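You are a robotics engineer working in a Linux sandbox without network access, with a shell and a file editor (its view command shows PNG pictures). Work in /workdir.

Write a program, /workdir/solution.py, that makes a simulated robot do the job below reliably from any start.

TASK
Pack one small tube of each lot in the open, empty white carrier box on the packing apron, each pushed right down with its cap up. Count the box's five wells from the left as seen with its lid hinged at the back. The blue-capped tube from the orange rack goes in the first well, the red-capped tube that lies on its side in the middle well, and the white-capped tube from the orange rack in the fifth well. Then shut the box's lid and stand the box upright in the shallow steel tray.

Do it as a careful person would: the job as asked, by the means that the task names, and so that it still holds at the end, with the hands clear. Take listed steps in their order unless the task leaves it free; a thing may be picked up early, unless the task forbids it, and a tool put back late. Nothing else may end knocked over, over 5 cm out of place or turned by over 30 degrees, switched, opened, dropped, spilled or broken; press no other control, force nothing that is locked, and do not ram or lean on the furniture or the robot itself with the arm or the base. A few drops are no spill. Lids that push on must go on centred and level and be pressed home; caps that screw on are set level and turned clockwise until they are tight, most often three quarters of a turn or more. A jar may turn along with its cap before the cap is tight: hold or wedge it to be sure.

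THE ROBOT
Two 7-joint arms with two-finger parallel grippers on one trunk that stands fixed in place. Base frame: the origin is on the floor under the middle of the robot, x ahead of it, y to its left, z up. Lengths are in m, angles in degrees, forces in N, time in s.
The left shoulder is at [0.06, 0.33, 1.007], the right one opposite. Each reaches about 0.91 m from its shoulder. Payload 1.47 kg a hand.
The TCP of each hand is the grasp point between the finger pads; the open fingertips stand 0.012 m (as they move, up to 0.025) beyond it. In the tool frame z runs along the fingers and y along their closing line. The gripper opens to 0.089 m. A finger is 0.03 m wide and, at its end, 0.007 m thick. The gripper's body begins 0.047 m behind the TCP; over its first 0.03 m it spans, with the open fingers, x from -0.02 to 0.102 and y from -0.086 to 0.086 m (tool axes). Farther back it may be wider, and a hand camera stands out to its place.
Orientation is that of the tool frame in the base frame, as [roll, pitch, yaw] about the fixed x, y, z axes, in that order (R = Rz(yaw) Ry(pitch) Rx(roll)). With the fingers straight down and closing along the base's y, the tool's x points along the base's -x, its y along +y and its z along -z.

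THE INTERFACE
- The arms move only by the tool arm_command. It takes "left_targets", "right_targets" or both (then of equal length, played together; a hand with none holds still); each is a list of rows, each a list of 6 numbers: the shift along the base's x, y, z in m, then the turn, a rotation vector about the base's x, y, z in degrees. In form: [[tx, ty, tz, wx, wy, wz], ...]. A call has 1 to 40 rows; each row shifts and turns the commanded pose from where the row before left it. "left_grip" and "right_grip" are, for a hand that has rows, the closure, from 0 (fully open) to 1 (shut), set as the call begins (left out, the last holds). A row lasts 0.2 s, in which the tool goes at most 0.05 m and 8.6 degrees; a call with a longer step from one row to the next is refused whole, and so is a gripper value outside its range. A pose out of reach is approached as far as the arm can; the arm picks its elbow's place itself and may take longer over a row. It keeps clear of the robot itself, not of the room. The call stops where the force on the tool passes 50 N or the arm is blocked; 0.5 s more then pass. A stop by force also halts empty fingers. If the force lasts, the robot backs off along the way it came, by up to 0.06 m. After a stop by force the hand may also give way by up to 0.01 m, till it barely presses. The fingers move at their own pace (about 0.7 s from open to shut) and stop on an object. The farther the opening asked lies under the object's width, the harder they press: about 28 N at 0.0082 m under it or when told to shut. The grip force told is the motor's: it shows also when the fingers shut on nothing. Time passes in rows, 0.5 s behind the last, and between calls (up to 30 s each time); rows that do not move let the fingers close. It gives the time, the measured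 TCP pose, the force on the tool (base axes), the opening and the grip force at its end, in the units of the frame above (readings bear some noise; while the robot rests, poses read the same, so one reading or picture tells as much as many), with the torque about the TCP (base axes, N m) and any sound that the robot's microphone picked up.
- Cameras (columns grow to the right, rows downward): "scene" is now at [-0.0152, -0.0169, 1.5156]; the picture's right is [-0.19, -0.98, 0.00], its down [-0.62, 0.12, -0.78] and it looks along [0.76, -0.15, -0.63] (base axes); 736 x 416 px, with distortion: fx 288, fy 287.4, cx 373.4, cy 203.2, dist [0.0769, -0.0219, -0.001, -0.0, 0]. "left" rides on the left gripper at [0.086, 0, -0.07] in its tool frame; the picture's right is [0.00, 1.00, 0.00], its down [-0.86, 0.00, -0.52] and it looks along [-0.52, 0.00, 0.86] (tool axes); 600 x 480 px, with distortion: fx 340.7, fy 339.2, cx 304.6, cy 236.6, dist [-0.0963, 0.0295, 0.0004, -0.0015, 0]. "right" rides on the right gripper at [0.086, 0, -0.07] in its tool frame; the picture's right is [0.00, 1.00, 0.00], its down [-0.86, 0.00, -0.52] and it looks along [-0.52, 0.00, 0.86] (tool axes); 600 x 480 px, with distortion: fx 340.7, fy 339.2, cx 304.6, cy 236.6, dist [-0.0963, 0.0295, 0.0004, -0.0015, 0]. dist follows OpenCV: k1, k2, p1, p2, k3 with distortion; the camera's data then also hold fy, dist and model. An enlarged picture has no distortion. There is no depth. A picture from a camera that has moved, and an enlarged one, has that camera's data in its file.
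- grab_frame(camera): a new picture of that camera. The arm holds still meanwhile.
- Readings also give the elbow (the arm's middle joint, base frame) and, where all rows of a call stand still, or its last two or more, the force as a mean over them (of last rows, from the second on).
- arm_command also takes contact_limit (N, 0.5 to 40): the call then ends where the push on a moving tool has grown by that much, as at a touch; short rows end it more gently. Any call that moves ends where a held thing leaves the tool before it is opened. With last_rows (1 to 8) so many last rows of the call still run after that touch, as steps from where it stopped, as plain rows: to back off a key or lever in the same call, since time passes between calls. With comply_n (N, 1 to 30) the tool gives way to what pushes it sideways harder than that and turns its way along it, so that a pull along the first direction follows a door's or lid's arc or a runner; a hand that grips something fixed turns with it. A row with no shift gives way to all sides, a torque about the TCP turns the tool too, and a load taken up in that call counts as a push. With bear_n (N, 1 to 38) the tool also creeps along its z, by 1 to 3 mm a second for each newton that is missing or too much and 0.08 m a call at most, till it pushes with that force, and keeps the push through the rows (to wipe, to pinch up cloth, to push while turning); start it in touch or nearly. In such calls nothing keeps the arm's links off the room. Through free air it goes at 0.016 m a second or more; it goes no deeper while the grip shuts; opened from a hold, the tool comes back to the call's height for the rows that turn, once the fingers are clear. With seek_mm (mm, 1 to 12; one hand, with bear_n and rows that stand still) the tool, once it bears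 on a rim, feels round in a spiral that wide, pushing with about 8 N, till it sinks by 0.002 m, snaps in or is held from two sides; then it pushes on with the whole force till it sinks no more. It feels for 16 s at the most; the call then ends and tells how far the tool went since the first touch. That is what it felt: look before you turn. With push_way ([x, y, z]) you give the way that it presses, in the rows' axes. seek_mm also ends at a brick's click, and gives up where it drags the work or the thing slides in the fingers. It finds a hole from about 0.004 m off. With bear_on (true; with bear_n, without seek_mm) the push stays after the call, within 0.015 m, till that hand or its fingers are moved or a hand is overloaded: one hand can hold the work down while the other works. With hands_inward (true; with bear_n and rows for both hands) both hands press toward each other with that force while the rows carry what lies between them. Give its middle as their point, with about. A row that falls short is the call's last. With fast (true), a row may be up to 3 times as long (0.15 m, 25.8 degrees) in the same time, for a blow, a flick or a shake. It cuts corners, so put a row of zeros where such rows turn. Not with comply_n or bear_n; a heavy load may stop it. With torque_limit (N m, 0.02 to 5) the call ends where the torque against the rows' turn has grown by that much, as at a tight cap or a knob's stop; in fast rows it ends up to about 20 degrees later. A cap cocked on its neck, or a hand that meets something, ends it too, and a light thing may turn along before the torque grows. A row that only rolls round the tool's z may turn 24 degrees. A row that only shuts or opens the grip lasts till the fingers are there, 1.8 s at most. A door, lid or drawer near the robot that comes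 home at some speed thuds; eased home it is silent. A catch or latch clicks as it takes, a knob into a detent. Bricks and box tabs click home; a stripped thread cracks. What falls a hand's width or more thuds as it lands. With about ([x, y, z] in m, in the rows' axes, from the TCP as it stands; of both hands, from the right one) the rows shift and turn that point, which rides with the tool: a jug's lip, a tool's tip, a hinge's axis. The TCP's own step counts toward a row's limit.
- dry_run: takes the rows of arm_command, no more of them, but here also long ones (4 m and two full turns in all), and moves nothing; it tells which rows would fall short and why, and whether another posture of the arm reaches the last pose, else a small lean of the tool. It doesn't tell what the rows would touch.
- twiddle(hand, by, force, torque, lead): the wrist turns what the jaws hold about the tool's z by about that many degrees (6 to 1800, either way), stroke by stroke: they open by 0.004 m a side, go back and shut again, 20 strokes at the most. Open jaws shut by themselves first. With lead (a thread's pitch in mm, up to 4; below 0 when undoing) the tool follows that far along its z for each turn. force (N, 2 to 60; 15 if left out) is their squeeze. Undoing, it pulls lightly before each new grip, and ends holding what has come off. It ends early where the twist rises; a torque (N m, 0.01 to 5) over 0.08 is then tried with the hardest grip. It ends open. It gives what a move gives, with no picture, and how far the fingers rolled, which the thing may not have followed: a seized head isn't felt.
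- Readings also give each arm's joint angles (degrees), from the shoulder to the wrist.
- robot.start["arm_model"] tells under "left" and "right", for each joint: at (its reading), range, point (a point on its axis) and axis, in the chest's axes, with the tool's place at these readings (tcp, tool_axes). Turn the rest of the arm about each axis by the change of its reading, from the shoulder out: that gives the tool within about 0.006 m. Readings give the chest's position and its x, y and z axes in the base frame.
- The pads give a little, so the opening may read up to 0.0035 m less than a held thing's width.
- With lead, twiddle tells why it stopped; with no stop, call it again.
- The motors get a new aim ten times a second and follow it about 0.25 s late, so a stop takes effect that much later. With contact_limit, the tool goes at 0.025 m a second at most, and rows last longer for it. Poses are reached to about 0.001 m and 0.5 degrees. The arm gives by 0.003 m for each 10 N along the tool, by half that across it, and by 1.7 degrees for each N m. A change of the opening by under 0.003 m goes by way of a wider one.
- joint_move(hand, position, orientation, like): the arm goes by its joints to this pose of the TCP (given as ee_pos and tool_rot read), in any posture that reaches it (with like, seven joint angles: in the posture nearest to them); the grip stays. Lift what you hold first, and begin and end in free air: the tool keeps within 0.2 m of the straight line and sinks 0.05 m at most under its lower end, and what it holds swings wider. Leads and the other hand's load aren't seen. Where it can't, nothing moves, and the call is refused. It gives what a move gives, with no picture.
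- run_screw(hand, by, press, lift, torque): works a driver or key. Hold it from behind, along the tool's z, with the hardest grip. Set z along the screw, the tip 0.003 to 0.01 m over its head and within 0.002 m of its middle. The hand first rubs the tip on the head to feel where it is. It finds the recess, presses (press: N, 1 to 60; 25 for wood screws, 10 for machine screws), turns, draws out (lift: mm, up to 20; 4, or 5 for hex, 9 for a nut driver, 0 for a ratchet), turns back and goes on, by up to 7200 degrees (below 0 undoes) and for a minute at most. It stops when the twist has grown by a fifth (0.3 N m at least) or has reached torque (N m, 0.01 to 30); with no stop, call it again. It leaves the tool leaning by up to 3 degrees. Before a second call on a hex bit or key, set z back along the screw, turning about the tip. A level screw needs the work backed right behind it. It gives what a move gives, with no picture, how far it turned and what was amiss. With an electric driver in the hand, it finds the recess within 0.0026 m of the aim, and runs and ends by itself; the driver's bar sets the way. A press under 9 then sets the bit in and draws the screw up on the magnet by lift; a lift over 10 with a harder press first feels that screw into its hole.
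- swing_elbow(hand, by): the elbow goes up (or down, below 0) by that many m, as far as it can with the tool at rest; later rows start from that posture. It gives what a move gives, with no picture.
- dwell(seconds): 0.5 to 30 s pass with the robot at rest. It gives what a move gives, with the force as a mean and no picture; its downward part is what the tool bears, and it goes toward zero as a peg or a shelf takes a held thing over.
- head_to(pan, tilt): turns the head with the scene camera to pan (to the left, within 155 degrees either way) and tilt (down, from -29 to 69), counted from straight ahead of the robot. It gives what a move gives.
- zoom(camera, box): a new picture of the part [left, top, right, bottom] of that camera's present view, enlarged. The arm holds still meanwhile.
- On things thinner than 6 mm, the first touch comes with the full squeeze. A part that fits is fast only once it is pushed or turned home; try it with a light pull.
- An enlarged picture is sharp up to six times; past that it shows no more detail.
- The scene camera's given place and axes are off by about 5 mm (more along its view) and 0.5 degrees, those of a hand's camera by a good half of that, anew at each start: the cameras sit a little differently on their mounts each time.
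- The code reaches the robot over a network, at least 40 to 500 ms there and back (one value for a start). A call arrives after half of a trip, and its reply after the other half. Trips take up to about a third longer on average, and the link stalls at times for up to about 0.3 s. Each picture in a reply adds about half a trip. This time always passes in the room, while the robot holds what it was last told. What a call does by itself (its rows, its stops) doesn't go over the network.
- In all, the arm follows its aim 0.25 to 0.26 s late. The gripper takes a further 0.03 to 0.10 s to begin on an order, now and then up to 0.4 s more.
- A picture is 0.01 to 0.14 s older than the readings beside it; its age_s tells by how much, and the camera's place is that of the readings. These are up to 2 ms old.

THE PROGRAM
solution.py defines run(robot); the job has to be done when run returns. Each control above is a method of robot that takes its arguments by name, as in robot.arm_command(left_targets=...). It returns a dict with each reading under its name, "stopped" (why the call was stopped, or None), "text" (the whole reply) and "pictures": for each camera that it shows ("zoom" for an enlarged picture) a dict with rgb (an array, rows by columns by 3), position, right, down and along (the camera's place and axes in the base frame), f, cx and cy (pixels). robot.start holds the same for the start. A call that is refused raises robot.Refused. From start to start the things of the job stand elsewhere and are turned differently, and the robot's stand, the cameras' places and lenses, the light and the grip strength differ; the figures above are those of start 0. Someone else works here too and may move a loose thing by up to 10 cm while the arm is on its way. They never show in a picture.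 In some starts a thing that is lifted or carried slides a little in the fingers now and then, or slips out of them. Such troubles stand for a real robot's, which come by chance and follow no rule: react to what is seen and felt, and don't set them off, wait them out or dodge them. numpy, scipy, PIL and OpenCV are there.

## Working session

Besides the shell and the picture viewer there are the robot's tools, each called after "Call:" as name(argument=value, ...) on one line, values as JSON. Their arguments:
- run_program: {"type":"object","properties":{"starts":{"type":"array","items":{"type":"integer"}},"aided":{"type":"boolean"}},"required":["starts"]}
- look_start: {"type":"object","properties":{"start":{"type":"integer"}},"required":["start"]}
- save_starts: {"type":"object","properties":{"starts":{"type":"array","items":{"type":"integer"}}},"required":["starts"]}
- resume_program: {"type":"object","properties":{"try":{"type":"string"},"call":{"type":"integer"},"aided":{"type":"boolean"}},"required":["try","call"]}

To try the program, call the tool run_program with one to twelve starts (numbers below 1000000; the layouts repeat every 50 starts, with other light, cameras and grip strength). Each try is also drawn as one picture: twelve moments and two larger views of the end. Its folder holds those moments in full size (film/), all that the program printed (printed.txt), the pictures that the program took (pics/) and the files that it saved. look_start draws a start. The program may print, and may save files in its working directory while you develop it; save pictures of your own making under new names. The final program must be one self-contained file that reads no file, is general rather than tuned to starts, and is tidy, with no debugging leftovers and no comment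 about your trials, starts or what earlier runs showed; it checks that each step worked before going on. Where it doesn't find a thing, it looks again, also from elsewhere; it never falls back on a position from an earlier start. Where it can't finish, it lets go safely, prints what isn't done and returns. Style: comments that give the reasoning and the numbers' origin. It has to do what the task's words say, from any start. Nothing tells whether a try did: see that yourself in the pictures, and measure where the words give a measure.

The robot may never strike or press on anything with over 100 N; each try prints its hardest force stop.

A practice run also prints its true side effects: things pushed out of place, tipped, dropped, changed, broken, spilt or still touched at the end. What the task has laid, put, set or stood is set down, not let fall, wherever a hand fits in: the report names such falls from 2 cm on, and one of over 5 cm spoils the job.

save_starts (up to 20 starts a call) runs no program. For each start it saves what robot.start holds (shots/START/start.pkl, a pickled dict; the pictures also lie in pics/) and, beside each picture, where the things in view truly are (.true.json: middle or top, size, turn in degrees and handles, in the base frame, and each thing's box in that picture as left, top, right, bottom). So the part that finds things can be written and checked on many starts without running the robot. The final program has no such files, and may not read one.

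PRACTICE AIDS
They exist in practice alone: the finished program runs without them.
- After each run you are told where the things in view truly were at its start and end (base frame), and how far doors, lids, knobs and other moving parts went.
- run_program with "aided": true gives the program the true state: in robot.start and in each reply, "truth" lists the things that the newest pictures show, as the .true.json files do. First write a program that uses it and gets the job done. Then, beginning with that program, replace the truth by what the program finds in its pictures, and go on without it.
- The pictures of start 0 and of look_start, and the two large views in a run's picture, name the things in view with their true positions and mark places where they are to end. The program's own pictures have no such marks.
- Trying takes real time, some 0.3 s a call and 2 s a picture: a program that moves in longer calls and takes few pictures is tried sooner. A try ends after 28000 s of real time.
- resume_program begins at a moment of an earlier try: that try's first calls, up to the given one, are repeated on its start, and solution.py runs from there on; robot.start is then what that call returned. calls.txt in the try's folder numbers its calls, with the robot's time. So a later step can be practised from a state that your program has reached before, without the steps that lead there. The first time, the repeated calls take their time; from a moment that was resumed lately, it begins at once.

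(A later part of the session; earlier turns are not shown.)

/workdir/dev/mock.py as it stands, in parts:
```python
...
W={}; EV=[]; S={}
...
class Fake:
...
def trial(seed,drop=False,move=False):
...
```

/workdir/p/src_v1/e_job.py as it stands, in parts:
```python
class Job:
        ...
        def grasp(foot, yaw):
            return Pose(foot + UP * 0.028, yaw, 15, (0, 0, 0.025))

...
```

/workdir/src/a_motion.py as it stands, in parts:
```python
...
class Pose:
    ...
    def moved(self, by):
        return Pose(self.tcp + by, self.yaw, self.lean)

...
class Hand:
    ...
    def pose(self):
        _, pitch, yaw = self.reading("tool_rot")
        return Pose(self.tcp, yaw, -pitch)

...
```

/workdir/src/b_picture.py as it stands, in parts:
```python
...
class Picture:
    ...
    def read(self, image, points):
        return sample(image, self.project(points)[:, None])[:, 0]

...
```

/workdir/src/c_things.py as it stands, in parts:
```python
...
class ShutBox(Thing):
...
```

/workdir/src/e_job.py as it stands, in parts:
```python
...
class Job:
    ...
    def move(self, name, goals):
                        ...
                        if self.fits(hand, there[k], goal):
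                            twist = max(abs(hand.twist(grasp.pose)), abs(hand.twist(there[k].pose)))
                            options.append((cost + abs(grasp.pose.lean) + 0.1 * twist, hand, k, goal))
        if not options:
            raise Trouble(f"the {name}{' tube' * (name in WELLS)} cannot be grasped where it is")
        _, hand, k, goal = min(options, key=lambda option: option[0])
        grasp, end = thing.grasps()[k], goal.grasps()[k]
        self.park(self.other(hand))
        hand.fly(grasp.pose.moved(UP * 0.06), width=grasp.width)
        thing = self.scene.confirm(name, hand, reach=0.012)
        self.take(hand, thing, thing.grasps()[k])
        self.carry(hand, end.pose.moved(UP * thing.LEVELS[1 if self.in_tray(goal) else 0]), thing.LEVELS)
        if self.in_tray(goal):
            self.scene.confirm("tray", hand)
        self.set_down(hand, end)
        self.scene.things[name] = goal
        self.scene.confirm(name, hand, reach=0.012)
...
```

```bash
cd /workdir && cat src/b_picture.py src/c_things.py
```

```text
# ------------------------------------------------------------------------------------ pictures

# Weights on the logarithms of red, green and blue that make each colour stand out from steel.
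# White shows best in the blue channel, which is dark in the orange rack.
TINTS = {"red": (1, -0.5, -0.5), "blue": (-0.5, -0.5, 1), "white": (0, 0, 1), "orange": (0.3, 0.7, -1)}


def through_lens(lens, p):
    """The pixels, as complex numbers column + i row, of points in the camera's axes."""
    # Far outside the view the distortion's polynomial would fold points back in.
    x, y = (np.clip(p[..., k] / np.maximum(p[..., 2], 1e-3), -1.6, 1.6) for k in (0, 1))
    if np.any(lens.get("dist", 0)):
        k1, k2, p1, p2, k3 = lens["dist"]
        r = x * x + y * y
        radial = 1 + r * (k1 + r * (k2 + r * k3))
        x, y = (x * radial + 2 * p1 * x * y + p2 * (r + 2 * x * x),
                y * radial + p1 * (r + 2 * y * y) + 2 * p2 * x * y)
    return x * lens["f"] + lens["cx"] + 1j * (y * lens.get("fy", lens["f"]) + lens["cy"])


class Picture:
    """A hand camera's picture, with the camera's place and the parts that the hands hide."""

    def __init__(self, data, hand, hands):
        self.lens, self.hand = data, hand
        # In logarithms a step means the same in any light; the 12 keeps down the grain in the dark.
        self.colours = np.log(np.asarray(data["rgb"], np.float32) + 12)
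        self.light = np.log(np.mean(data["rgb"], -1, dtype=np.float32) + 12)
        # The hands move by the TCP's readings, so the camera's place is made to agree with them.
        self.given_at = data["position"] - np.median(hand.offsets, axis=0)
        self.given_axes = Rotation.from_matrix(np.column_stack([data["right"], data["down"], data["along"]])).as_matrix()
        self.clear = np.ones(self.light.shape, np.float32)
        for other in hands:
            for part in hand_parts(other.opening):
                self.hide(other.place(part), 0.002)

    def tinted(self, tint):
        other = copy.copy(self)
        other.light = self.colours @ np.float32(TINTS[tint])
        return other

    def frame(self, mount=None):
        mount = self.hand.mount if mount is None else mount
        return self.given_at + self.given_axes @ mount[:3], self.given_axes @ cv2.Rodrigues(mount[3:])[0]

    @property
    def eye(self):
        return self.frame()[0]

    def scale(self, points):
        """Pixels to the metre at these points."""
        return self.lens["f"] / ((points - self.given_at) @ self.given_axes[:, 2])

    def project(self, points, mount=None):
        at, axes = self.frame(mount)
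        return through_lens(self.lens, (points - at) @ axes)

    def normals(self, points, tangents):
        """The pixels of points on an outline, and the directions across the outline there."""
        pixels = self.project(points)
        along = self.project(points + 0.001 * tangents) - pixels
        return pixels, 1j * along / (np.abs(along) + 1e-9)

    def read(self, image, points):
        return sample(image, self.project(points)[:, None])[:, 0]

    def shows(self, points):
        return self.read(self.clear, points) > 0.99

    def colour(self, points):
        """The colour at these points, relative to the apron's."""
        return np.median(self.read(self.colours, points), axis=0) - self.hand.steel

    def hide(self, points, margin):
        # Parts beside or behind the lens cannot be projected and are not in view.
        scale = self.scale(points)
        if (scale > 0).all() and scale.max() < self.lens["f"] / 0.025:
            pixels = self.project(points)
            hull = cv2.convexHull(np.column_stack([pixels.real, pixels.imag]).astype(np.int32))
            cv2.fillConvexPoly(self.clear, hull, 0)
            cv2.polylines(self.clear, [hull], True, 0, int(2 * margin * scale.mean()) + 1)


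def sample(image, pixels):
    """The image's values at an array of pixels, in parts, as remap takes under 32768 rows."""
    rows = pixels.reshape(-1, pixels.shape[-1]).astype(np.complex64)
    parts = [cv2.remap(image, np.ascontiguousarray(part.real), np.ascontiguousarray(part.imag), cv2.INTER_LINEAR)
             for part in np.array_split(rows, len(rows) // 30000 + 1)]
    return np.concatenate(parts).reshape(pixels.shape + image.shape[2:])


def blurred(image, sigma):
    return cv2.GaussianBlur(image, (0, 0), float(sigma))


def steps(image, sigma):
    """The gradient as complex numbers, times sigma sqrt(2 pi), so that an edge reads as its height."""
    down, right = np.gradient(blurred(image, sigma))
    return (right + 1j * down).astype(np.complex64) * np.float32(2.5 * sigma)


def planes(field):
    return np.dstack([field.real, field.imag]).astype(np.float32)


# ------------------------------------------------------------------------------------ outlines
# An outline has a row for each of its points: the place, the tangent, and a sign that is 1 where
# the picture is brighter to the right of the tangent, -1 where it is darker, and 0 where either
# may be. A pose of an outline is x, y, z and yaw.

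def line(a, b, count, sign=0):
    a, b = np.array(a, float), np.array(b, float)
    points = a + (np.arange(count)[:, None] + 0.5) / count * (b - a)
    return np.column_stack([points, np.tile(np.r_[unit(b - a), sign], (count, 1))])


def rectangle(length, width, height, corner=0.0, sign=0):
    a, b = length / 2, width / 2
    half = np.vstack([line((corner - a, -b, height), (a - corner, -b, height), 16, sign),
                      line((a, corner - b, height), (a, b - corner, height), 12, sign)])
    return np.vstack([half, half * [-1, -1, 1, -1, -1, 1, 1]])


def arc(centre, outward, radius, eye):
    """The half of a bright cylinder's end that belongs to its silhouette."""
    sight = centre - eye
    side = unit(np.cross(outward, sight) + 1e-9)
    bulge = np.cross(outward, side) * np.copysign(1, outward @ sight)
    angles = (np.arange(14)[:, None] + 0.5) / 14 * np.pi
    return np.column_stack([centre + radius * (np.sin(angles) * bulge + np.cos(angles) * side),
                            np.cos(angles) * bulge - np.sin(angles) * side, np.ones(14)])


def flanks(a, b, radius, eye):
    """The two straight sides of a bright cylinder's silhouette."""
    side = radius * unit(np.cross(b - a, a - eye) + 1e-9)
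    return np.vstack([line(a + side, b + side, 8, 1), line(b - side, a - side, 8, 1)])


def cylinder(a, b, radius, eye):
    return np.vstack([arc(a, unit(a - b), radius, eye), arc(b, unit(b - a), radius, eye), flanks(a, b, radius, eye)])


def placed(edges, poses):
    """An outline's points and tangents at one pose or many."""
    poses = np.asarray(poses, float)[..., None, :]
    turn = np.exp(1j * np.radians(poses[..., 3]))
    point, tangent = ((edges[:, k] + 1j * edges[:, k + 1]) * turn for k in (0, 3))
    flat = np.zeros(point.shape)
    return (np.stack([point.real, point.imag, edges[:, 2] + flat], -1) + poses[..., :3],
            np.stack([tangent.real, tangent.imag, edges[:, 5] + flat], -1))


def agreement(picture, edges, poses, play):
    """For each pose, from -1 to 1, how well the outline runs along the picture's edges, within play."""
    faint = 0.08  # steps well over this, a few times the grain, all count alike
    scale = np.median(picture.scale(poses[:, :3] + edges[0, 2] * UP))
    spread, fine = max(0.8, 0.7 * play * scale), max(0.8, 0.0004 * scale)
    wide, sharp = steps(picture.light, spread), steps(picture.light, fine)
    signed = planes(wide / np.hypot(np.abs(wide), 2 * faint) * picture.clear)
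    # Squaring doubles the gradient's angle, so the two sides of a thin line add up when blurred.
    unsigned = blurred(planes(sharp ** 2 / (np.abs(sharp) ** 2 + faint ** 2) * picture.clear), spread)
    fields = np.dstack([signed, np.tanh(unsigned * np.hypot(1, 0.7 * spread / fine))]).astype(np.float32)
    scores = []
    for part in np.array_split(poses, len(poses) // 4000 + 1):
        pixels, normals = picture.normals(*placed(edges, part))
        found = sample(fields, pixels).view(np.complex64)
        scores.append(np.where(edges[:, 6] == 0, (found[..., 1] * normals.conj() ** 2).real,
                               (found[..., 0] * normals.conj()).real * edges[:, 6]).mean(-1))
    return np.concatenate(scores)


def search(sights, places, yaw, span, play, finest=0.0006):
    """Poses and their scores, best first, for outlines in pictures (sights are pairs of the two).

    All places are tried with all turns within span of yaw; then the best poses are tried again
    on ever finer grids.
    """
    # This turn, for each metre of play, moves the outline's far end by 1.5 times the play.
    turn = np.degrees(1.5 / max(np.linalg.norm(edges[:, :2], axis=1).max() for _, edges in sights))
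    yaws = yaw + lattice((-span, span), step=turn * play)
    poses = np.column_stack([np.repeat(places, len(yaws), 0), np.tile(yaws, (len(places), 1))])
    scores = np.mean([agreement(picture, edges[::2], poses, play) for picture, edges in sights], axis=0)
    while play > finest:
        play /= 2
        nearby = lattice((-1, 1), (-1, 1), (0, 0), (-1, 1) if span else (0, 0), step=1) * [1, 1, 0, 0.7 * turn] * play
        poses = (poses[np.argsort(scores)[-150:], None] + nearby).reshape(-1, 4)
        scores = np.mean([agreement(picture, edges, poses, play) for picture, edges in sights], axis=0)
    return poses[np.argsort(-scores)], -np.sort(-scores)


def matches(picture, edges, pose, reach):
    """The points of an outline that have an edge of the picture within reach, and where it lies."""
    points, tangents = placed(edges, pose)
    pixels, normals = picture.normals(points, tangents)
    scale = picture.scale(points)
    field = planes(steps(picture.light, max(0.8, 0.00025 * np.median(scale))))
    ticks = np.linspace(-1, 1, 41)
    ladder = pixels[:, None] + (normals * np.maximum(reach * scale, 1.5))[:, None] * ticks
    # Three ladders side by side even out the grain.
    across = np.mean([sample(field, ladder + (1j * normals * scale * side)[:, None]).view(np.complex64)[..., 0]
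                      for side in (-0.0006, 0, 0.0006)], axis=0) * normals.conj()[:, None]
    rise = np.where(edges[:, 6:] == 0, np.abs(across.real), edges[:, 6:] * across.real)
    before, here, after = rise[:, :-2], rise[:, 1:-1], rise[:, 2:]
    # An edge is a step of 5 % or more that runs the outline's way; nearer ones are preferred.
    peaks = (here > before) & (here >= after) & (here > 0.05) & (here > 1.5 * np.abs(across.imag[:, 1:-1]))
    best = np.arange(len(edges)), (peaks * here * (1.2 - ticks[1:-1] ** 2)).argmax(1)
    between = 0.5 * (before[best] - after[best]) / np.minimum(before[best] - 2 * here[best] + after[best], -1e-9)
    found = ladder[:, 1:-1][best] + (ladder[:, 1] - ladder[:, 0]) * np.clip(between, -1, 1)
    seen = peaks[best] & (sample(picture.clear, found[None])[0] > 0.99)
    return picture, edges[seen], found[seen], (normals * scale)[seen]


def robust(misses, slack, soft):
    """The change, expected within slack, that makes the misses least; those over soft count little."""
    def residuals(change):
        errors = misses(change * slack) / soft
        return np.r_[np.sign(errors) * np.sqrt(np.log1p(errors ** 2)), change]

    return least_squares(residuals, np.zeros(len(slack)), max_nfev=40).x * slack


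def fit(sights, guess, slack):
    """The pose that lays outlines best on the edges, and the share of their points that lie on one."""
    pose = guess = np.array(guess, float)
    for reach in (0.0015, 0.0007):
        pairs = [matches(picture, edges, pose, reach) for picture, edges in sights]

        def misses(change):
            return np.concatenate([((picture.project(placed(edges, guess + change)[0]) - found) / normals).real
                                   for picture, edges, found, normals in pairs])

        pose = guess + robust(misses, np.array(slack), max(0.0002, 0.2 * reach))
    # Points that a hand hides are excused, but only up to three in ten.
    shown = np.concatenate([picture.shows(placed(edges, pose)[0]) for picture, edges in sights])
    return pose, np.sum(np.abs(misses(pose - guess)) < 0.6 * reach) / max(shown.sum(), 0.7 * len(shown))


# ------------------------------------------------------------------------------------ the things
# Their sizes are measured on enlarged pictures of them. The colour bounds lie half way between
# the colours that they tell apart.

class Thing:
    """Something on the apron, given by the middle of its underside and the heading of its x axis.

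    SIZE is its bounding block and VIEW the width of a picture that shows it well. SPAN is how far
    it can be turned either way before it looks the same, PLAY how coarsely it may be searched for.
    What is carried goes at one of its LEVELS over the table, with the fingers asked to shut
    SQUEEZE under its thickness; they come down on it slowly over the last DIVE.
    """

    SPAN, PLAY = 90, 0.004

    def __init__(self, foot, yaw, name):
        self.foot, self.yaw, self.name = np.array(foot, float), float(wrap(yaw)), name
        self.axes = turned(yaw)

    def at(self, foot, yaw):
        return type(self)(foot, yaw, self.name)

    def place(self, points):
        return self.foot + np.asarray(points) @ self.axes.T

    def local(self, points):
        return (points - self.foot) @ self.axes

    @property
    def crown(self):
        return self.foot + UP * self.SIZE[2]

    def blocks(self):
        return [Block(self.foot, self.yaw, self.SIZE)]

    def shape(self):
        return np.vstack([block.shape() for block in self.blocks()])

    def sights(self, picture):
        return [(picture, self.EDGES)]

    def looks_right(self, picture):
        """Whether more than the outline fits."""
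        return True

    def hunt(self, pictures, reach, span, depth=0.0):
        """The likeliest pose within reach, span and depth of this one, and its score."""
        places = self.foot + lattice((-reach, reach), (-reach, reach), (-depth, depth), step=1.5 * self.PLAY)
        sights = [sight for picture in pictures for sight in self.sights(picture)]
        poses, scores = search(sights, places, self.yaw, min(span, self.SPAN), self.PLAY)
        return self.at(poses[0, :3], poses[0, 3]), scores[0]

    def refined(self, pictures, depth=0.0):
        """The exact pose near this one, and the share of the outline that is seen there."""
        sights = [sight for picture in pictures for sight in self.sights(picture)]
        pose, share = fit(sights, np.r_[self.foot, self.yaw], (0.005, 0.005, depth, 5 * (self.SPAN > 0)))
        return self.at(pose[:3], pose[3]), share


class Rack(Thing):
    SIZE, VIEW = (0.136, 0.058, 0.022), 0.22
    HOLES = lattice((-0.052, 0.052), (-0.013, 0.013), (0.003, 0.003), step=0.0261)

    def sights(self, picture):
        return [(picture.tinted("orange"), rectangle(*self.SIZE, sign=-1))]


class Tray(Thing):
    SIZE, VIEW, PLAY = (0.130, 0.090, 0.016), 0.24, 0.005
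    EDGES = rectangle(0.127, 0.087, 0.015, corner=0.012)  # the rim's crest, without the round corners
    FLOOR = 0.004

    def contains(self, points):
        """Whether points are over the flat part of the floor."""
        return (np.abs(self.local(points)[..., :2]) < [0.056, 0.036]).all(-1)

    def walls(self):
        return [Block(self.place(np.multiply(middle, side)), self.yaw, size) for side in (1, -1)
                for middle, size in (((0.0605, 0, 0), (0.009, 0.09, 0.016)), ((0, 0.0405, 0), (0.13, 0.009, 0.016)))]


class ShutBox(Thing):
    SIZE, VIEW = (0.080, 0.022, 0.052), 0.15
    EDGES = rectangle(*SIZE)
    # It is carried just clear of the table, of the tray's rim and the rack, or of anything.
    LEVELS, SQUEEZE, DIVE = (0.012, 0.034, 0.065), 0.006, 0.025

    def looks_right(self, picture):
        # The lid is blank, where open wells or the tray's rim show steps of 20 % and more.
        lid = self.place(lattice((-0.035, 0.035), (-0.007, 0.007), (0.052, 0.052), step=0.001))
        marks = np.abs(steps(picture.light, max(1, 0.0004 * picture.scale(self.crown))))
        return np.percentile(picture.read(marks, lid), 99) < 0.12

    def grasps(self):
        """Across its thickness, with the fingertips down to its middle and well over the tray's rim."""
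        return [Grasp(Pose(self.place([0, 0, 0.028]), self.yaw + turn, lean, (0, 0, 0.025)), 0.045, 0.022)
                for turn in (0, 180) for lean in (15, 30)]


class Box(Thing):
    """The open box. Its x runs from the first well to the fifth, and the lid is hinged toward +y."""

    SIZE, VIEW, SPAN = (0.080, 0.022, 0.051), 0.15, 180
    # The rim's inner edge at the front and the ends, then the tip of the lid's flap, the fold
    # between flap and lid, and the lid's two sides.
    RIM = np.vstack([line((-0.0395, -0.0105, 0.051), (0.0395, -0.0105, 0.051), 20, 1),
                     line((-0.0395, 0.0105, 0.051), (-0.0395, -0.0105, 0.051), 10, 1),
                     line((0.0395, -0.0105, 0.051), (0.0395, 0.0105, 0.051), 10, 1)])
    FLAP = line((0.034, 0.0135, 0.0739), (-0.034, 0.0135, 0.0739), 12, 1)
    EDGES = np.vstack([RIM, FLAP, line((0.04, 0.0218, 0.07), (-0.04, 0.0218, 0.07), 8),
                       line((0.04, 0.0106, 0.051), (0.04, 0.0218, 0.07), 4),
                       line((-0.04, 0.0106, 0.051), (-0.04, 0.0218, 0.07), 4)])
    LEVELS, SQUEEZE, DIVE = (0.007, 0.026, 0.06), 0.006, 0.025

    def well(self, colour, height):
        return self.place([0.015 * (WELLS[colour] - 3), 0, height])

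    def blocks(self):
        return super().blocks() + [Block(self.place([0, 0.017, 0]), self.yaw, (0.080, 0.012, 0.075))]

    def looks_right(self, picture):
        # The machine's nests have the same outline but are black.
        return picture.colour(self.place(self.FLAP[:, :3] + [0, 0.004, -0.002])).mean() > -0.6

    def views(self, hand):
        """Poses for looking at it from straight above and from four sides."""
        return [viewpoint(self.crown, hand.radial(self.foot) + turn, lean, distance) for turn, lean, distance
                in ((0, 32, 0.22), (-75, 45, 0.18), (-38, 12, 0.18), (38, 12, 0.18), (75, 45, 0.18))]

    def side_grasp(self, end):
        """Across the thickness at one end (-1 or 1), coming in so flat that it passes under the lid."""
        pose = Pose(self.place([0.02 * end, 0, 0.03]), self.yaw + 90 + 90 * end, 55, (0.015, 0, 0.024))
        return Grasp(pose, 0.045, 0.022)

    def grasps(self):
        """From above by both ends, which the open fingers just span, or else from the side."""
        return [Grasp(Pose(self.place([0, -0.004, 0.034]), self.yaw + turn, lean, (0, 0, 0.013)), OPEN, 0.080)
                for turn in (90, -90) for lean in (0, 12, -12, 25)] + [self.side_grasp(-1), self.side_grasp(1)]


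class Tube(Thing):
    """A tube, named by its cap's colour. It is 0.047 long and 0.010 thick; its cap 0.0083 and 0.0126."""

    PLAY = 0.002
    # It is carried clear of the table, the rack, the box's rim or the lid, with the full squeeze.
    LEVELS, SQUEEZE, DIVE = (0.012, 0.031, 0.061, 0.09), 0.013, 0.012
    WIDTH = 0.032  # the fingers come with 0.01 to spare on each side of the cap

    @property
    def ends(self):
        return self.place([self.TOP, self.BOTTOM])

    def along(self, distance):
        return self.TOP + distance * unit(self.BOTTOM - self.TOP)

    def sights(self, picture):
        return [(picture.tinted(self.name), cylinder(self.TOP, self.along(0.0083), 0.0063, self.local(picture.eye)))]

    def looks_right(self, picture):
        colour = picture.colour(self.place(self.CAP + lattice((-0.003, 0.003), (-0.003, 0.003), (0, 0), step=0.002)))
        red, blue = colour @ TINTS["red"], colour @ TINTS["blue"]
        return self.name == ("red" if red > 0.45 else "blue" if blue > 0.135 else "white" if blue > -0.1 else None)


# A tube that is to be packed is held by its cap at 30 degrees to the fingers. It then hangs from
# a corner of their tips, and the hand stays clear of the open lid as the tube goes down.

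class StandingTube(Tube):
    SIZE, VIEW, SPAN = (0.013, 0.013, 0.047), 0.07, 0
    TOP, BOTTOM = np.array([0, 0, 0.047]), np.zeros(3)
    CAP = np.array([0, 0, 0.0425])  # where the cap's colour is read

    def cap_grasps(self, hand):
        return [Grasp(Pose(self.crown, hand.radial(self.foot) + turn, 30, (0.008, 0, 0.0165)), self.WIDTH, 0.013)
                for turn in (-8, 30, -45)]


class LyingTube(Tube):
    """Its x runs from the cap to the bottom."""

    SIZE, VIEW, SPAN = (0.047, 0.013, 0.013), 0.10, 180
    TOP, BOTTOM = np.array([-0.0235, 0, 0.0066]), np.array([0.0235, 0, 0.0051])
    CAP = np.array([-0.0195, 0, 0.012])

    def sights(self, picture):
        # The cap alone leaves the turn unsure; the body and the label's blue band settle it.
        eye, across = self.local(picture.eye), np.array([0, 0.004, 0])
        a, b = self.along(0.0324) + UP * 0.0045, self.along(0.0343) + UP * 0.0045
        band = np.vstack([line(a - across, a + across, 6, 1), line(b + across, b - across, 6, 1)])
        return super().sights(picture) + [(picture, flanks(self.along(0.011), self.BOTTOM, 0.005, eye)),
                                          (picture.tinted("blue"), band)]

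    def cap_grasps(self, hand):
        # The hand will stand the tube up by leaning back 90 degrees while it turns toward the
        # robot. The wrist can follow that if the cap points roughly to this hand's own side.
        pose = Pose(self.place([-0.016, 0, 0]), self.yaw, 60, tip_corner(self.WIDTH))
        return [Grasp(pose, self.WIDTH, 0.013)] if 35 < -hand.side * hand.twist(pose) < 125 else []

    def grasps(self):
        """Across the body, to lay it down in another place or direction."""
        return [Grasp(Pose(self.place([x, 0, 0]), self.yaw + turn, lean, tip_corner(self.WIDTH)), self.WIDTH, 0.011)
                for lean in (0, 20, 40) for x, turn in ((-0.008, 0), (0.017, 180))]
```

```bash
cd /workdir && cat src/d_eyes.py dev/hook.py dev/mock.py dev/say.sh
```

```text
# ------------------------------------------------------------------------------------ the scene

# Shares of an outline that lie on edges. A thing shows 0.7 or more of its own; clutter and
# look-alikes stay under LIKELY as a rule, and well under SURE.
LIKELY, SURE = 0.6, 0.75


class Scene:
    """What the hand cameras have found on the apron."""

    def __init__(self, link, hands):
        self.link, self.hands = link, hands
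        self.table = 0.82  # the bench's nominal height, until study_box has measured it
        self.edge = None   # the x of its front edge
        self.things = {}

    def blocks(self, *but):
        return [block for name, thing in self.things.items() if name not in but for block in thing.blocks()]

    def fixtures(self):
        """The strip behind the apron, where the machine's low nests stand in line with the rack."""
        return Block(np.array([self.edge + 0.38, 0, self.table]), 0, (0.2, 2.0, 0.024))

    def obstacles(self, thing, *but):
        """What fingers must keep off as they take a thing, which may lie in the tray or on the rack."""
        blocks = self.blocks(thing.name, "tray", *but) + self.things["tray"].walls()
        return [block for block in blocks if block.foot[2] + block.size[2] > thing.foot[2] + 0.001]

    def apron(self, front, back, step, sides=(-0.52, 0.34)):
        """Places on the table, from so far to so far behind its edge; the apron's width by default."""
        return lattice((self.edge + front, self.edge + back), sides, (self.table, self.table), step=step)

    def look(self, hand, at=None, width=None):
        """A whole picture, or an enlarged one that is so wide at that place."""
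        if not self.link.at_rest:
            # A picture is older than its readings, so the arm has to be quite still.
            self.link.call("dwell", seconds=0.5)
        if at is None:
            data = self.link.call("grab_frame", camera=hand.name)["pictures"][hand.name]
        else:
            ahead = (at - hand.place(CAMERA)) @ hand.axes @ CAMERA_AXES
            middle, whole = through_lens(hand.lens, ahead), np.array(hand.lens["rgb"].shape[1::-1])
            size = whole * np.clip(width / ahead[2] * hand.lens["f"] / whole[0], 1 / 6, 1)
            corner = np.clip([middle.real, middle.imag] - size / 2, 0, whole - size)
            box = np.r_[corner, corner + size].astype(int).tolist()
            data = self.link.call("zoom", camera=hand.name, box=box)["pictures"]["zoom"]
        hand.offsets.append(data["position"] - hand.place(CAMERA))
        picture = Picture(data, hand, self.hands)
        if hand.steel is None:
            hand.steel = np.median(picture.colours[picture.clear > 0], axis=0)
        return picture

    def recognise(self, hands, thing, reach, span):
        """Look closely for a thing near where it is expected; gives it and its share."""
        pictures = [self.look(hand, thing.crown, thing.VIEW) for hand in hands]
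        # Until its mount is known, a camera may be some 0.006 nearer or farther than it is told.
        depth = 0.0 if hands[0].calibrated else 0.006
        found, share = thing.hunt(pictures, reach, span, depth)[0].refined(pictures, depth)
        share *= found.looks_right(pictures[0])
        return found.at(np.r_[found.foot[:2], thing.foot[2]], found.yaw), share

    def confirm(self, name, *hands, reach=0.009):
        """Measure a known thing again; someone may have moved it."""
        found, share = self.recognise(hands, self.things[name], reach, 10)
        if share < LIKELY:
            raise Trouble(f"the {name}{' tube' * (name in WELLS)} is not seen where it should be")
        self.things[name] = found
        return found

    def find_edge(self, pictures):
        """The table's front edge: a long step across the view from the dark floor to bright steel."""
        places = lattice((0.3, 0.65), (0, 0), (self.table, self.table), step=0.004)
        edge = line((0, -0.35, 0), (0, 0.25, 0), 80, 1)
        poses, scores = search([(picture, edge) for picture in pictures], places, 0, 0, 0.004, finest=0.004)
        return poses[0, 0] if scores[0] > 0.1 else None

    def hints(self, kind, name, places, pictures):
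        """The five likeliest poses of a thing among the places, each with the hand that sees it."""
        hints = []
        for picture in pictures:
            # Bare steel is smooth and need not be searched.
            crowns = places + UP * kind.SIZE[2]
            busy = blurred(np.abs(steps(picture.light, 1)), 0.35 * kind.SIZE[1] * np.median(picture.scale(crowns)))
            worth = places[picture.shows(crowns) & (picture.read(busy, crowns) > 0.035)]
            if not len(worth):
                continue
            thing = kind(worth.mean(0), 0, name)
            poses, scores = search(thing.sights(picture), worth, 0, kind.SPAN, kind.PLAY, finest=kind.PLAY)
            for _ in range(4):
                if len(poses) and scores[0] > 0.25:
                    foot = poses[0, :3]
                    if kind is not Tray and "tray" in self.things and self.things["tray"].contains(foot):
                        foot = foot + UP * Tray.FLOOR
                    hints.append((scores[0], picture.hand, thing.at(foot, poses[0, 3])))
                    apart = np.linalg.norm(poses[:, :2] - poses[0, :2], axis=1) > 0.02
                    poses, scores = poses[apart], scores[apart]
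        return [hint[1:] for hint in sorted(hints, key=lambda hint: -hint[0])[:5]]

    def candidates(self, name, kinds, depth, pictures):
        """Hints for each kind in turn; the later searches are only made if they are asked for."""
        if name not in WELLS:
            for kind in kinds:
                # The rack's place is behind the apron, in line with the machine's fixtures.
                places = self.apron(0.01, 0.43 if kind is Rack else depth, 1.5 * kind.PLAY)
                yield from self.hints(kind, name, places, pictures)
            return
        places = self.apron(0.01, depth, 0.003)
        places = places[clearance(places[:, None], self.blocks("tray", name)) > 0.004]
        rack = self.things.get("rack")
        if rack and name != "red":
            # These tubes come from the rack, and one that has slipped may lie on top of it.
            holes = rack.HOLES[:, None] + lattice((-0.006, 0.006), (-0.006, 0.006), (0, 0), step=0.003)
            nearest = min(self.hands, key=lambda hand: np.linalg.norm(hand.tcp - rack.foot))
            closer = [self.look(nearest, rack.crown, rack.VIEW)]
            yield from self.hints(StandingTube, name, rack.place(holes.reshape(-1, 3)), closer)
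            top = lattice((-0.068, 0.068), (-0.029, 0.029), (rack.SIZE[2],) * 2, step=0.003)
            places = np.vstack([places, rack.place(top)])
        for kind in kinds:
            yield from self.hints(kind, name, places, pictures)

    def survey(self, boxes, tubes):
        """Find the rack, the tray, the box (as one of these kinds) and these tubes afresh.

        Both hands look down from side by side, high enough to see the whole apron. The fingers
        hide a part of it, so they look from up to three places, and ever farther back: the
        machine's fixtures begin 0.27 behind the edge.
        """
        wanted = {"rack": [Rack], "tray": [Tray], "box": boxes}
        wanted.update({name: [LyingTube, StandingTube] for name in WELLS if name in tubes})
        self.things, shares = {}, dict.fromkeys(wanted, LIKELY)
        for x, y, depth in ((0.53, -0.06, 0.255), (0.45, -0.11, 0.3), (0.60, -0.01, 0.36)):
            for hand in self.hands:
                hand.release(OPEN)
                hand.swing_to(Pose([x, y + 0.19 * hand.side, self.table + 0.28], 0, 40))
            pictures = [self.look(hand) for hand in self.hands]
            self.edge = self.edge or self.find_edge(pictures)
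            for name, kinds in wanted.items():
                if self.edge is None or shares[name] >= SURE:
                    continue
                for hand, hint in self.candidates(name, kinds, depth, pictures):
                    found, share = self.recognise([hand], hint, 0.012, 180)
                    if share > shares[name]:
                        self.things[name], shares[name] = found, share
                    if share >= SURE:
                        break
            if min(shares.values()) >= SURE:
                return
        missing = [name + " tube" * (name in WELLS) for name in wanted if name not in self.things]
        if missing:
            raise Trouble("not found: " + ", ".join(missing))

    def study_box(self, hand):
        """Look at the open box from all round, to learn its pose and how this camera sits on its mount.

        A tube has only about 0.001 to spare in its well, and the mount is off by several times
        that. Its error turns with the hand while the box stays, so the views tell them apart.
        """
        box, pictures = self.things["box"], []
        for view in filter(hand.reaches, box.views(hand)):
            hand.fly(view)
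            pictures.append(self.look(hand, box.crown, box.VIEW))
        if len(pictures) < 3:
            raise Trouble("the box stands too far away to be looked at from all sides")

        # One view can mistake the side of the hinge, on which the wells' order depends; all vote.
        readings = [[box.at(box.foot, box.yaw + flip).hunt([picture], 0.012, 10, 0.006) for picture in pictures]
                    for flip in (0, 180)]
        seen = [found for found, _ in max(readings, key=lambda reading: sum(score for _, score in reading))]

        # The unknowns are the box's pose and the mount, the latter with the errors told for it.
        # Once one hand has measured the table's height, it holds for the other too.
        first = not any(other.calibrated for other in self.hands)
        slack = np.array([0.01, 0.01, 0.01 if first else 0.0003, 5, 0.003, 0.003, 0.005, 0.006, 0.006, 0.006])
        corners = Box.RIM[[0, 19, 20, 39]]
        for _ in range(2):  # the second pass mends a view that had locked on a wrong edge
            pixels = [picture.project(one.refined([picture], 0.01)[0].place(corners[:, :3]))
                      for picture, one in zip(pictures, seen)]
            guess = np.r_[seen[0].foot[:2], self.table, seen[0].yaw]

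            def misses(change):
                points = placed(corners, guess + change[:4])[0]
                errors = np.concatenate([(picture.project(points, change[4:]) - at) / picture.scale(points)
                                         for picture, at in zip(pictures, pixels)])
                return np.r_[errors.real, errors.imag]

            change = robust(misses, slack, 0.0002)
            pose, hand.mount = guess + change[:4], change[4:]
            seen = [box.at(pose[:3], pose[3])] * len(pictures)
        box, share = seen[0].refined(pictures)
        hand.calibrated = share >= LIKELY
        if not hand.calibrated:
            hand.mount = np.zeros(6)
            raise Trouble("the views of the box do not agree")
        if first:
            rise = UP * (box.foot[2] - self.table)
            self.things = {name: thing.at(thing.foot + rise, thing.yaw) for name, thing in self.things.items()}
            self.table = box.foot[2]
        self.things["box"] = box.at(np.r_[box.foot[:2], self.table], box.yaw)


# ---- development hooks ----
import pickle, sys as _sys, time as _time
_f=open('say.txt','w'); _p=print; LOG=[]; TR={}; JOB=[]
def say(*a): _p('%6.1f'%JOB[0].scene.link.reply['time_s'],*a,file=_f,flush=True)
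import traceback as _tb
def print(*a):
    say('PRINT',*a); _p('%.0f'%JOB[0].scene.link.reply['time_s'],str(a[0])[:110])
    e=_sys.exc_info()[1]
    if e is not None: say('   at',' > '.join(f.name for f in _tb.extract_tb(e.__traceback__) if f.name!='g'))
    if e is not None and not isinstance(e,Trouble): say(_tb.format_exc())
np.set_printoptions(precision=2,suppress=True,linewidth=200)
TN={'blue':'small tube','red':'red-capped old-lot tube','white':'racked small tube','box':'carrier box','tray':'steel tray','rack':'tube rack'}
def _wrap(cls,name,after=None,before=None):
    f=getattr(cls,name)
    def g(self,*a,**k):
        if before: before(self,*a,**k)
        r=f(self,*a,**k)
        if after: after(self,r,*a,**k)
        return r
    setattr(cls,name,g)
_wrap(Job,'__init__',lambda s,r,*a:JOB.append(s))
def _call(s,rep,control,**k):
    for t in rep.get('truth') or []:
        c=t.get('centre',t.get('top'))
        if t['name'] in('carrier box','box lid') and c[0]>0.88 or t['name']=='tube rack' and c[2]<0.8: continue
        TR[t['name']]=t
    if control in('zoom','grab_frame'):
        d=rep['pictures']['zoom' if control=='zoom' else k['camera']]
        fr=_sys._getframe(); names=[]
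        while fr: names.append(fr.f_code.co_name); fr=fr.f_back
        names=[n for n in names if n not in('g','_call','call','look','<listcomp>','<genexpr>')]; names=[n for n in names[:names.index('run')] if n not in('attempt','work')]
        j=JOB[0]
        LOG.append(dict(tag='/'.join(names[::-1]),hand=k['camera'],rep={a:b for a,b in s.reply.items() if a not in('pictures','text','truth','arm_model')},cam={a:b for a,b in d.items() if a!='rgb'},T=dict(TR),mount={h.name:h.mount for h in j.hands},table=j.scene.table,
                        things={n:(type(t).__name__,t.foot,t.yaw) for n,t in j.scene.things.items()}))
        pickle.dump(LOG,open('log.pkl','wb'))
    if rep.get('stopped') and 'as was asked' not in rep['stopped']: say('STOP',rep['stopped'][:120])
_wrap(Link,'call',_call)
def _err(t):
    T=TR.get(TN[t.name])
    return '' if not T else f"err {1000*(t.foot[:2]-T['centre'][:2])} {wrap(t.yaw-T['yaw']):.1f} tilt {T['tilt']} z {T['centre'][2]}"
def _refined(s,r,pictures,*a):
    say(f"   #{len(LOG)-1} {LOG[-1]['tag']} {type(s).__name__} {s.name} {np.round(r[0].foot,3).tolist()} {r[0].yaw:.0f} share {r[1]:.2f} looks {r[0].looks_right(pictures[0])} n{len(pictures)}",_err(r[0]))
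_wrap(Thing,'refined',_refined)
_wrap(Scene,'find_edge',lambda s,r,*a:say('edge',r))
_wrap(Scene,'study_box',lambda s,r,h:say('studied',h.name,'table %.4f'%s.table,1000*h.mount[:3],np.degrees(h.mount[3:]),_err(s.things['box'])))
_wrap(Job,'sight_bottom',lambda s,r,h,b:say('bottom',1000*r,'change',1000*(r-b)))
for _n in('move','lay_ready','pick','insert','press','shut_lid','stand_in_tray','clear_up','put_down','lower'):
    _wrap(Job,_n,None,lambda s,*a,_n=_n,**k:say(_n.upper(),*[getattr(x,'name',x) for x in a if isinstance(x,(str,Hand))]))
def _send(s,r,rows,width=None,touch=None):
    if touch is not None and r: say('   touch',s.name,_sys._getframe(3).f_code.co_name,'z %.4f'%s.tcp[2],s.reading('contact_force'))
_wrap(Hand,'send',_send)

_wrap(Job,'take',lambda s,r,h,t,g,**k:say('   took',h.name,t.name,'opening %.4f'%h.opening,'yaw %.0f lean %.0f twist %.0f'%(g.pose.yaw,g.pose.lean,h.twist(g.pose))))
_wrap(Job,'set_down',None,lambda s,h,g:say('   SET_DOWN',h.name,np.round(g.pose.tcp,3).tolist(),'yaw %.0f lean %.0f twist %.0f'%(g.pose.yaw,g.pose.lean,h.twist(g.pose)),h.reading('joint angles')))
def _swing(s,p):
    if _sys._getframe(2).f_code.co_name=='fly': say('UNWIND',s.name,s.reading('joint angles'))
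_wrap(Hand,'swing_to',None,_swing)
"""Kinematic mock-up: the real Job with a fake robot and truth for eyes."""
import sys,glob,json,random,time,collections
for _f in sorted(glob.glob('/workdir/src/[a-e]_*.py')): exec(compile(open(_f).read(),_f,'exec'))
np.set_printoptions(precision=3,suppress=True,linewidth=200)
W={}; EV=[]; S={}
def print(*a): EV.append(' '.join(map(str,a)))
def callers():
    fr=sys._getframe(); n=[]
    while fr: n.append(fr.f_code.co_name); fr=fr.f_back
    return n
def step_name():
    n=callers(); return '/'.join([x for x in n[::-1] if x in('survey','study','stage','lay_ready','pick','insert','press','shut_lid','stand_in_tray','put_down','withdraw','move','take','carry','set_down','park','fly')])
class Fake:
    class Refused(Exception): pass
    def __init__(s):
        s.h={n:[np.array([0.38,0.2*k,1.13]),tool_axes(0,20),OPEN] for n,k in(('left',1),('right',-1))}; s.held={}; s.t=0
        s.start=dict(s.reply(),pictures=dict(left=0,right=0))
    def reply(s,stop=None):
        r=dict(stopped=stop)
        for n,(p,R,w) in s.h.items():
            e=Rotation.from_matrix(R).as_euler('xyz',degrees=True)
            r.update({n+'_ee_pos':p.tolist(),n+'_tool_rot':e.tolist(),n+'_opening':w,n+'_joint angles':[1]*7})
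        return r
    def joint_move(s,hand,position,orientation,like):
        s.h[hand][:2]=np.array(position),Rotation.from_euler('xyz',orientation,degrees=True).as_matrix(); s.t+=3; return s.reply()
    def land(s,n):
        name,kind,pts=s.held.pop(n); p,R,_=s.h[n]; a,b=p+pts@R.T
        if issubclass(kind,Tube):
            box=W['box']; l=box.local(b)
            if abs(l[0])<0.04 and abs(l[1])<0.01: assert np.linalg.norm(b[:2]-box.well(name,0)[:2])<0.002; S['in'].add(name); return
            up=unit(a-b)[2]>0.9
            t=StandingTube(np.r_[b[:2],0.82],0,name) if up else LyingTube(np.r_[(a+b)[:2]/2,0.82],bearing(b-a),name)
        else: t=type(W.get('was',kind(TCP,0,'')))(np.r_[a[:2]+S['rng'].normal(0,0.0015,2),0.82],bearing(b-a),name)
        if W['tray'].contains(t.foot): t=t.at(t.foot+UP*0.004,t.yaw)
        W[name]=t
    def arm_command(s,contact_limit=None,**k):
        n='left' if 'left_targets' in k else 'right'; h=s.h[n]; H=getattr(S['job'],n); c=callers(); s.t+=0.7
        if n+'_grip' in k:
            w=OPEN*(1-k[n+'_grip'])
            if 'grip' in c:
                fr=sys._getframe()
                while fr.f_code.co_name!='take': fr=fr.f_back
                t=fr.f_locals['thing']; w=fr.f_locals['grasp'].thickness
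                if 'shut_lid' not in c:
                    t=W.pop(t.name); s.held[n]=t.name,type(t),((t.ends if isinstance(t,Tube) else t.place([[0,0,0],[0.04,0,0]]))-h[0])@h[1]
                    S['takes'].append(t.name[0]+n[0].upper())
            elif n in s.held: s.land(n)
            h[2]=w
        for i,row in enumerate(k[n+'_targets']):
            row=np.array(row); s.t+=0.2
            assert np.linalg.norm(row[:3])<=0.05 and np.linalg.norm(row[3:])<=8.6,row
            p,R=h[0]+row[:3],Rotation.from_rotvec(row[3:],degrees=True).as_matrix()@h[1]
            pts=p+hand_shape(round(h[2],3))@R.T
            low=(p+tip_corner(h[2])@R.T)[2]; floor=0.82
            if contact_limit and row[2]<0:
                if 'take' in c and 'shift' in c:
                    fr=sys._getframe()
                    while fr.f_code.co_name!='take': fr=fr.f_back
                    if low<fr.f_locals['thing'].foot[2]: return s.reply('as was asked')
                if n in s.held and('set_down' in c or 'lower' in c) and (p+s.held[n][2]@R.T)[:,2].min()<0.819+0.004*W['tray'].contains(p)+0.005*(s.held[n][1] is LyingTube and 'set_down' in c): return s.reply('as was asked')
                if 'shut_lid' in c and 'take' not in c and low<0.8725: W['box']=ShutBox(W['box'].foot,W['box'].yaw,'box'); return s.reply('as was asked')
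            h[0],h[1]=p,R
            if H.slack(p,R)<0: S['warn']['reach '+step_name()]+=1
            if abs(wrap(Rotation.from_matrix(R).as_euler('xyz',degrees=True)[2]-H.radial(p)))>170: S['warn']['twist '+step_name()]+=1
            if pts[:,2].min()<0.818: S['warn']['table '+step_name()]+=1
            if ((pts[:,0]>S['edge']+0.29)&(pts[:,2]<0.82+0.1)&((pts[:,1]>W['rack'].foot[1]+0.42)|(pts[:,1]<W['rack'].foot[1]-0.28))).any() or ((pts[:,0]>S['edge']+0.37)&(pts[:,2]<0.82+0.17)&(pts[:,1]>W['rack'].foot[1]+0.3)).any(): S['warn']['machine '+step_name()]+=1
            for name,t in W.items():
                own=name=='box' and any(x in c for x in('press','shut_lid','withdraw')) or any(x in c for x in('take','set_down')) and name not in('tray','rack') and np.linalg.norm(t.foot[:2]-p[:2])<0.055 and (name==S['job'].load[0].name if 'set_down' in c else True) or name=='box' and 'insert' in c and 'carry' not in c and 'fly' not in c
                if not own and clearance(pts,t.walls() if name=='tray' else t.blocks())<0.001 and not(name=='rack' and 'take' in c): S['warn'][f'hit {name} '+step_name()]+=1
            o=s.h['left' if n=='right' else 'right']; q=o[0]+hand_shape(0.089)[::7]@o[1].T
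            if np.linalg.norm(pts[::7,None]-q,axis=-1).min()<0.015: S['warn']['hands '+step_name()]+=1
            if n in s.held and issubclass(s.held[n][1],Tube) and 'insert' in c:
                b=(p+s.held[n][2]@R.T)[1]; S['near']=min(S['near'],b[0]-S['edge'])
                if S['drop']==s.held[n][0] and S['rng'].random()<0.04 and 'carry' in c or S['drop']==s.held[n][0] and b[2]>0.87 and 'carry' not in c:
                    name=s.held.pop(n)[0]; S['drop']=None; h[2]=0.0
                    while True:
                        t=(LyingTube if S['rng'].random()<0.85 else StandingTube)(np.r_[b[:2]+S['rng'].normal(0,0.035,2),0.82],S['rng'].uniform(-180,180),name)
                        if t.foot[0]>S['edge']+0.02 and t.foot[0]<S['edge']+0.27 and clearance(t.shape(),[b for m,x in W.items() for b in(x.walls() if m=='tray' else x.blocks())])>0.0005: break
                    if W['tray'].contains(t.foot): t=t.at(t.foot+UP*0.004,t.yaw)
                    W[name]=t; EV.append(f'DROP {type(t).__name__} {name} d={t.foot[0]-S["edge"]:.3f} y={t.foot[1]:.3f} z={t.foot[2]:.3f} yaw {t.yaw:.0f} rack gap {clearance(t.shape(),W["rack"].blocks()):.3f} tray gap {clearance(t.shape(),W["tray"].walls()):.3f} box gap {clearance(t.shape(),W["box"].blocks()):.3f}')
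                    return s.reply('the held thing left the tool')
        return s.reply()
def survey(s,boxes,tubes):
    s.edge=S['edge']; s.things={n:t for n,t in W.items() if n not in WELLS or n in tubes}
    for hand in s.hands: hand.release(OPEN); hand.swing_to(Pose([0.53,-0.06+0.19*hand.side,1.1],0,40))
def recognise(s,hands,thing,reach,span):
    if 'press' in callers() and thing.name in WELLS: return thing,float(thing.name in S['in'])
    if S['move']==thing.name and S['rng'].random()<0.3:
        S['move']=None; t0=W[thing.name]
        for _ in range(100):
            t=t0.at(t0.foot+heading(S['rng'].uniform(0,360))*S['rng'].uniform(0.04,0.1),t0.yaw)
            if S['edge']+0.05<t.foot[0] and t.shape()[:,0].max()<S['edge']+0.28 and clearance(t.shape(),[b for m,x in W.items() if m!=t.name for b in x.blocks()])>0.01: W[t.name]=t; EV.append(f'MOVED {t.name} d={t.foot[0]-S["edge"]:.3f} {t.foot}'); break
    t=W[thing.name]; return t,float(np.linalg.norm(t.foot[:2]-thing.foot[:2])<reach*1.3)
def study(s,hand):
    v=list(filter(hand.reaches,s.things['box'].views(hand)))
    for x in v: hand.fly(x)
    if len(v)<3: raise Trouble('too far to study')
    if len(v)<5: S['warn'][f'views {len(v)}']+=1
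    hand.calibrated=True
Scene.survey,Scene.recognise,Scene.study_box=survey,recognise,study
Job.sight_bottom=lambda s,h,b:b
_i=Job.__init__
def _init(s,r): _i(s,r); S['job']=s
Job.__init__=_init
_ins=Job.insert
def _insert(s,h): S['places'].append(f'{s.box.foot[0]-S["edge"]:.2f},{s.box.foot[1]:.2f}'); _ins(s,h)
Job.insert=_insert
def layout(k):
    T={}
    for f in glob.glob(f'/workdir/shots/{k}/pics/*.true.json')+glob.glob(f'/workdir/shots/{k}/*.true.json'):
        d=json.load(open(f)); d=d if isinstance(d,list) else d.get('things',d)
        for t in d:
            c=t.get('centre',t.get('top'))
            if not(t['name']=='carrier box' and c[0]>0.8): T[t['name']]=t
    r=np.r_[T['red-capped old-lot tube']['centre'][:2],0.82]
    return r,[(np.r_[T[n]['centre'][:2],0.82]-r,T[n]['yaw']) for n in('carrier box','steel tray')]
LAY=[layout(k) for k in range(20)]
def trial(seed,drop=False,move=False):
    rng=np.random.default_rng(seed); W.clear(); EV.clear()
    if seed<20: r,(b,t)=LAY[seed]
    else:
        r=np.array([rng.choice([0.603,0.653,0.703]),rng.choice([-0.047,0.003,0.053]),0.82]); b=LAY[rng.integers(20)][1][0]; t=LAY[rng.integers(20)][1][1]
        b=(b[0],rng.uniform(-180,180)); t=(t[0],t[1]+rng.uniform(-20,20))
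    S.update(edge=r[0]-0.193,rng=rng,warn=collections.Counter(),takes=[],places=[],near=1,drop=rng.choice(list(WELLS)) if drop else None,move=rng.choice(['box','tray','red']) if move else None); S['in']=set()
    W.update(red=LyingTube(r,-96,'red'),box=Box(r+b[0],b[1],'box'),tray=Tray(r+t[0],t[1],'tray'),rack=Rack(r+[0.117,-0.163,0],-90,'rack'),blue=StandingTube(r+[0.104,-0.189,0.003],0,'blue'),white=StandingTube(r+[0.104,-0.111,0.003],0,'white'))
    if clearance(W['box'].shape(),W['red'].blocks()+W['tray'].blocks())<0.01: return
    R=Fake(); t0=time.time(); run(R); ok=EV[-1].startswith('Done')
    ev=[e for i,e in enumerate(EV[:-1]) if e not in EV[:i] and 'lost what' not in e and 'not seen where' not in e]
    if not ok or S['warn'] or '-v' in sys.argv: sys.stdout.write(f"{seed} {'ok' if ok else 'FAIL'} e={S['edge']:.2f} {' '.join(S['takes'])} | {' '.join(dict.fromkeys(S['places']))} near {S['near']:.2f} {dict(S['warn']) or ''} {ev or ''} cpu {time.time()-t0:.0f}\n"); sys.stdout.flush()
    return ok
if __name__=='__main__':
    r=[trial(k,'-d' in sys.argv,'-m' in sys.argv) for k in range(int(sys.argv[1]),int(sys.argv[2]))]
    sys.stdout.write(f'{r.count(True)} ok, {r.count(False)} failed\n')
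#!/bin/bash
# usage: say.sh RUN [from_t] [to_t]
grep -v "study_box Box" /workdir/runs/$1/say.txt | awk -v a=${2:-0} -v b=${3:-99999} '$1+0>=a && $1+0<=b' | sed 's/recognise/rec/; s/ looks True//; s/StandingTube/ST/; s/LyingTube/LT/' | cut -c1-170
```

```bash
cd /workdir && python3 - <<'E'
import re
s=open('dev/mock.py').read()
s=s.replace("low<0.8725: W['box']=ShutBox(W['box'].foot,W['box'].yaw,'box'); return","low<0.8725: W['box']=ShutBox(W['box'].foot,W['box'].yaw,'box'); h[0]=p; return")
open('dev/mock.py','w').write(s)
s=open('src/e_job.py').read()
s=s.replace("hand.fly(grasp.pose.moved(UP * 0.06), width=grasp.width)","hand.fly(grasp.pose.moved(UP * 0.1), grasp.pose.moved(UP * 0.06), width=grasp.width)")
open('src/e_job.py','w').write(s)
E
(python3 dev/mock.py 0 10 -v > /tmp/a.txt 2>&1 & python3 dev/mock.py 10 20 -v > /tmp/b.txt 2>&1; wait); cat /tmp/a.txt /tmp/b.txt
```

```text
0 ok e=0.51 bL bL bR rL bR wR bR | 0.15,-0.11 0.17,0.00 near 0.10   cpu 10
1 ok e=0.46 bL bR rL wR bR | 0.16,-0.16 near 0.11 {'hit box stage/move/fly': 1}  cpu 7
2 ok e=0.51 bL bR rL bR wR bR | 0.12,-0.16 0.17,-0.00 near 0.08 {'hit box stage/move/fly': 1}  cpu 11
3 ok e=0.51 bL bR rL bR wR bR | 0.11,-0.03 0.17,-0.00 near 0.08   cpu 8
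4 ok e=0.51 bL bR rL bL wR bL | 0.10,0.05 0.17,0.00 near 0.06   cpu 7
5 ok e=0.46 bL bR rR rR wR bL | 0.17,0.05 near 0.13   cpu 7
6 ok e=0.46 bL bR rL wR bR | 0.17,-0.16 near 0.11   cpu 4
7 ok e=0.51 bL bL bR rL bR wR bR | 0.15,-0.11 0.17,-0.00 near 0.10   cpu 7
8 ok e=0.46 bL bR rR rR wR bR | 0.17,0.05 near 0.11   cpu 6
9 ok e=0.46 bL bR rL wR bR | 0.16,-0.16 near 0.11   cpu 4
10 ok, 0 failed
10 ok e=0.46 bL bR rL wR bR | 0.16,-0.16 near 0.11   cpu 6
11 ok e=0.46 bL bR rR rR wR bR | 0.17,0.05 near 0.12   cpu 9
12 ok e=0.46 bL bL bR rL wR bR | 0.16,-0.16 near 0.11   cpu 8
13 ok e=0.46 bL bR rL wR bR | 0.18,-0.11 near 0.13   cpu 7
14 ok e=0.46 bL bR rR rR wR bR | 0.17,0.05 near 0.12   cpu 8
15 ok e=0.46 bL bR rR rR wR bR | 0.17,0.05 near 0.11   cpu 7
16 ok e=0.41 bL bR rL wR bR | 0.17,-0.16 near 0.11   cpu 4
17 ok e=0.46 bL bR rL bR wR bR | 0.12,-0.21 0.17,0.02 near 0.08 {'hit box stage/move/fly': 1}  cpu 9
18 ok e=0.46 bL bR rL rR wR bR | 0.17,0.10 near 0.12   cpu 7
19 ok e=0.41 bL bR rL wR bR | 0.17,-0.21 near 0.11   cpu 4
10 ok, 0 failed
```

```bash
cd /workdir && cat > /tmp/t.py <<'E'
import sys
sys.argv=['x']
exec(open('/workdir/dev/mock.py').read().split("if __name__")[0])
old=Fake.arm_command
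def ac(s,**k):
    n0=sum(S['warn'].values()); n='left' if 'left_targets' in k else 'right'
    p0=s.h[n][0].copy(); e0=Rotation.from_matrix(s.h[n][1]).as_euler('xyz',degrees=True)
    r=old(s,**k)
    if sum(S['warn'].values())>n0:
        sys.stdout.write(f"{n} from {p0} {e0} to {s.h[n][0]} {Rotation.from_matrix(s.h[n][1]).as_euler('xyz',degrees=True)} w {s.h[n][2]} box {W['box'].foot} {W['box'].yaw} rows {len(k[n+'_targets'])}\n")
    return r
Fake.arm_command=ac
for k in (1,2,17): trial(k)
E
python3 /tmp/t.py
```

```text
left from [0.643 0.053 0.935] [180.   -45.    54.25] to [0.627 0.098 0.911] [180. -55.  -1.] w 0.045 box [0.675 0.097 0.82 ] -1.0 rows 10
1 ok e=0.46 bL bR rL wR bR | 0.16,-0.16 near 0.11 {'hit box stage/move/fly': 1}  cpu 6
left from [0.669 0.057 0.935] [180.    -45.     55.392] to [0.673 0.062 0.911] [180. -55.  56.] w 0.045 box [0.7   0.102 0.82 ] 56.0 rows 4
2 ok e=0.51 bL bR rL bR wR bR | 0.12,-0.16 0.17,-0.00 near 0.08 {'hit box stage/move/fly': 1}  cpu 8
left from [0.631 0.076 0.935] [180.    -45.     55.854] to [0.62  0.097 0.911] [180. -55.  30.] w 0.045 box [0.662 0.121 0.82 ] 30.0 rows 6
17 ok e=0.46 bL bR rL bR wR bR | 0.12,-0.21 0.17,0.02 near 0.08 {'hit box stage/move/fly': 1}  cpu 9
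```

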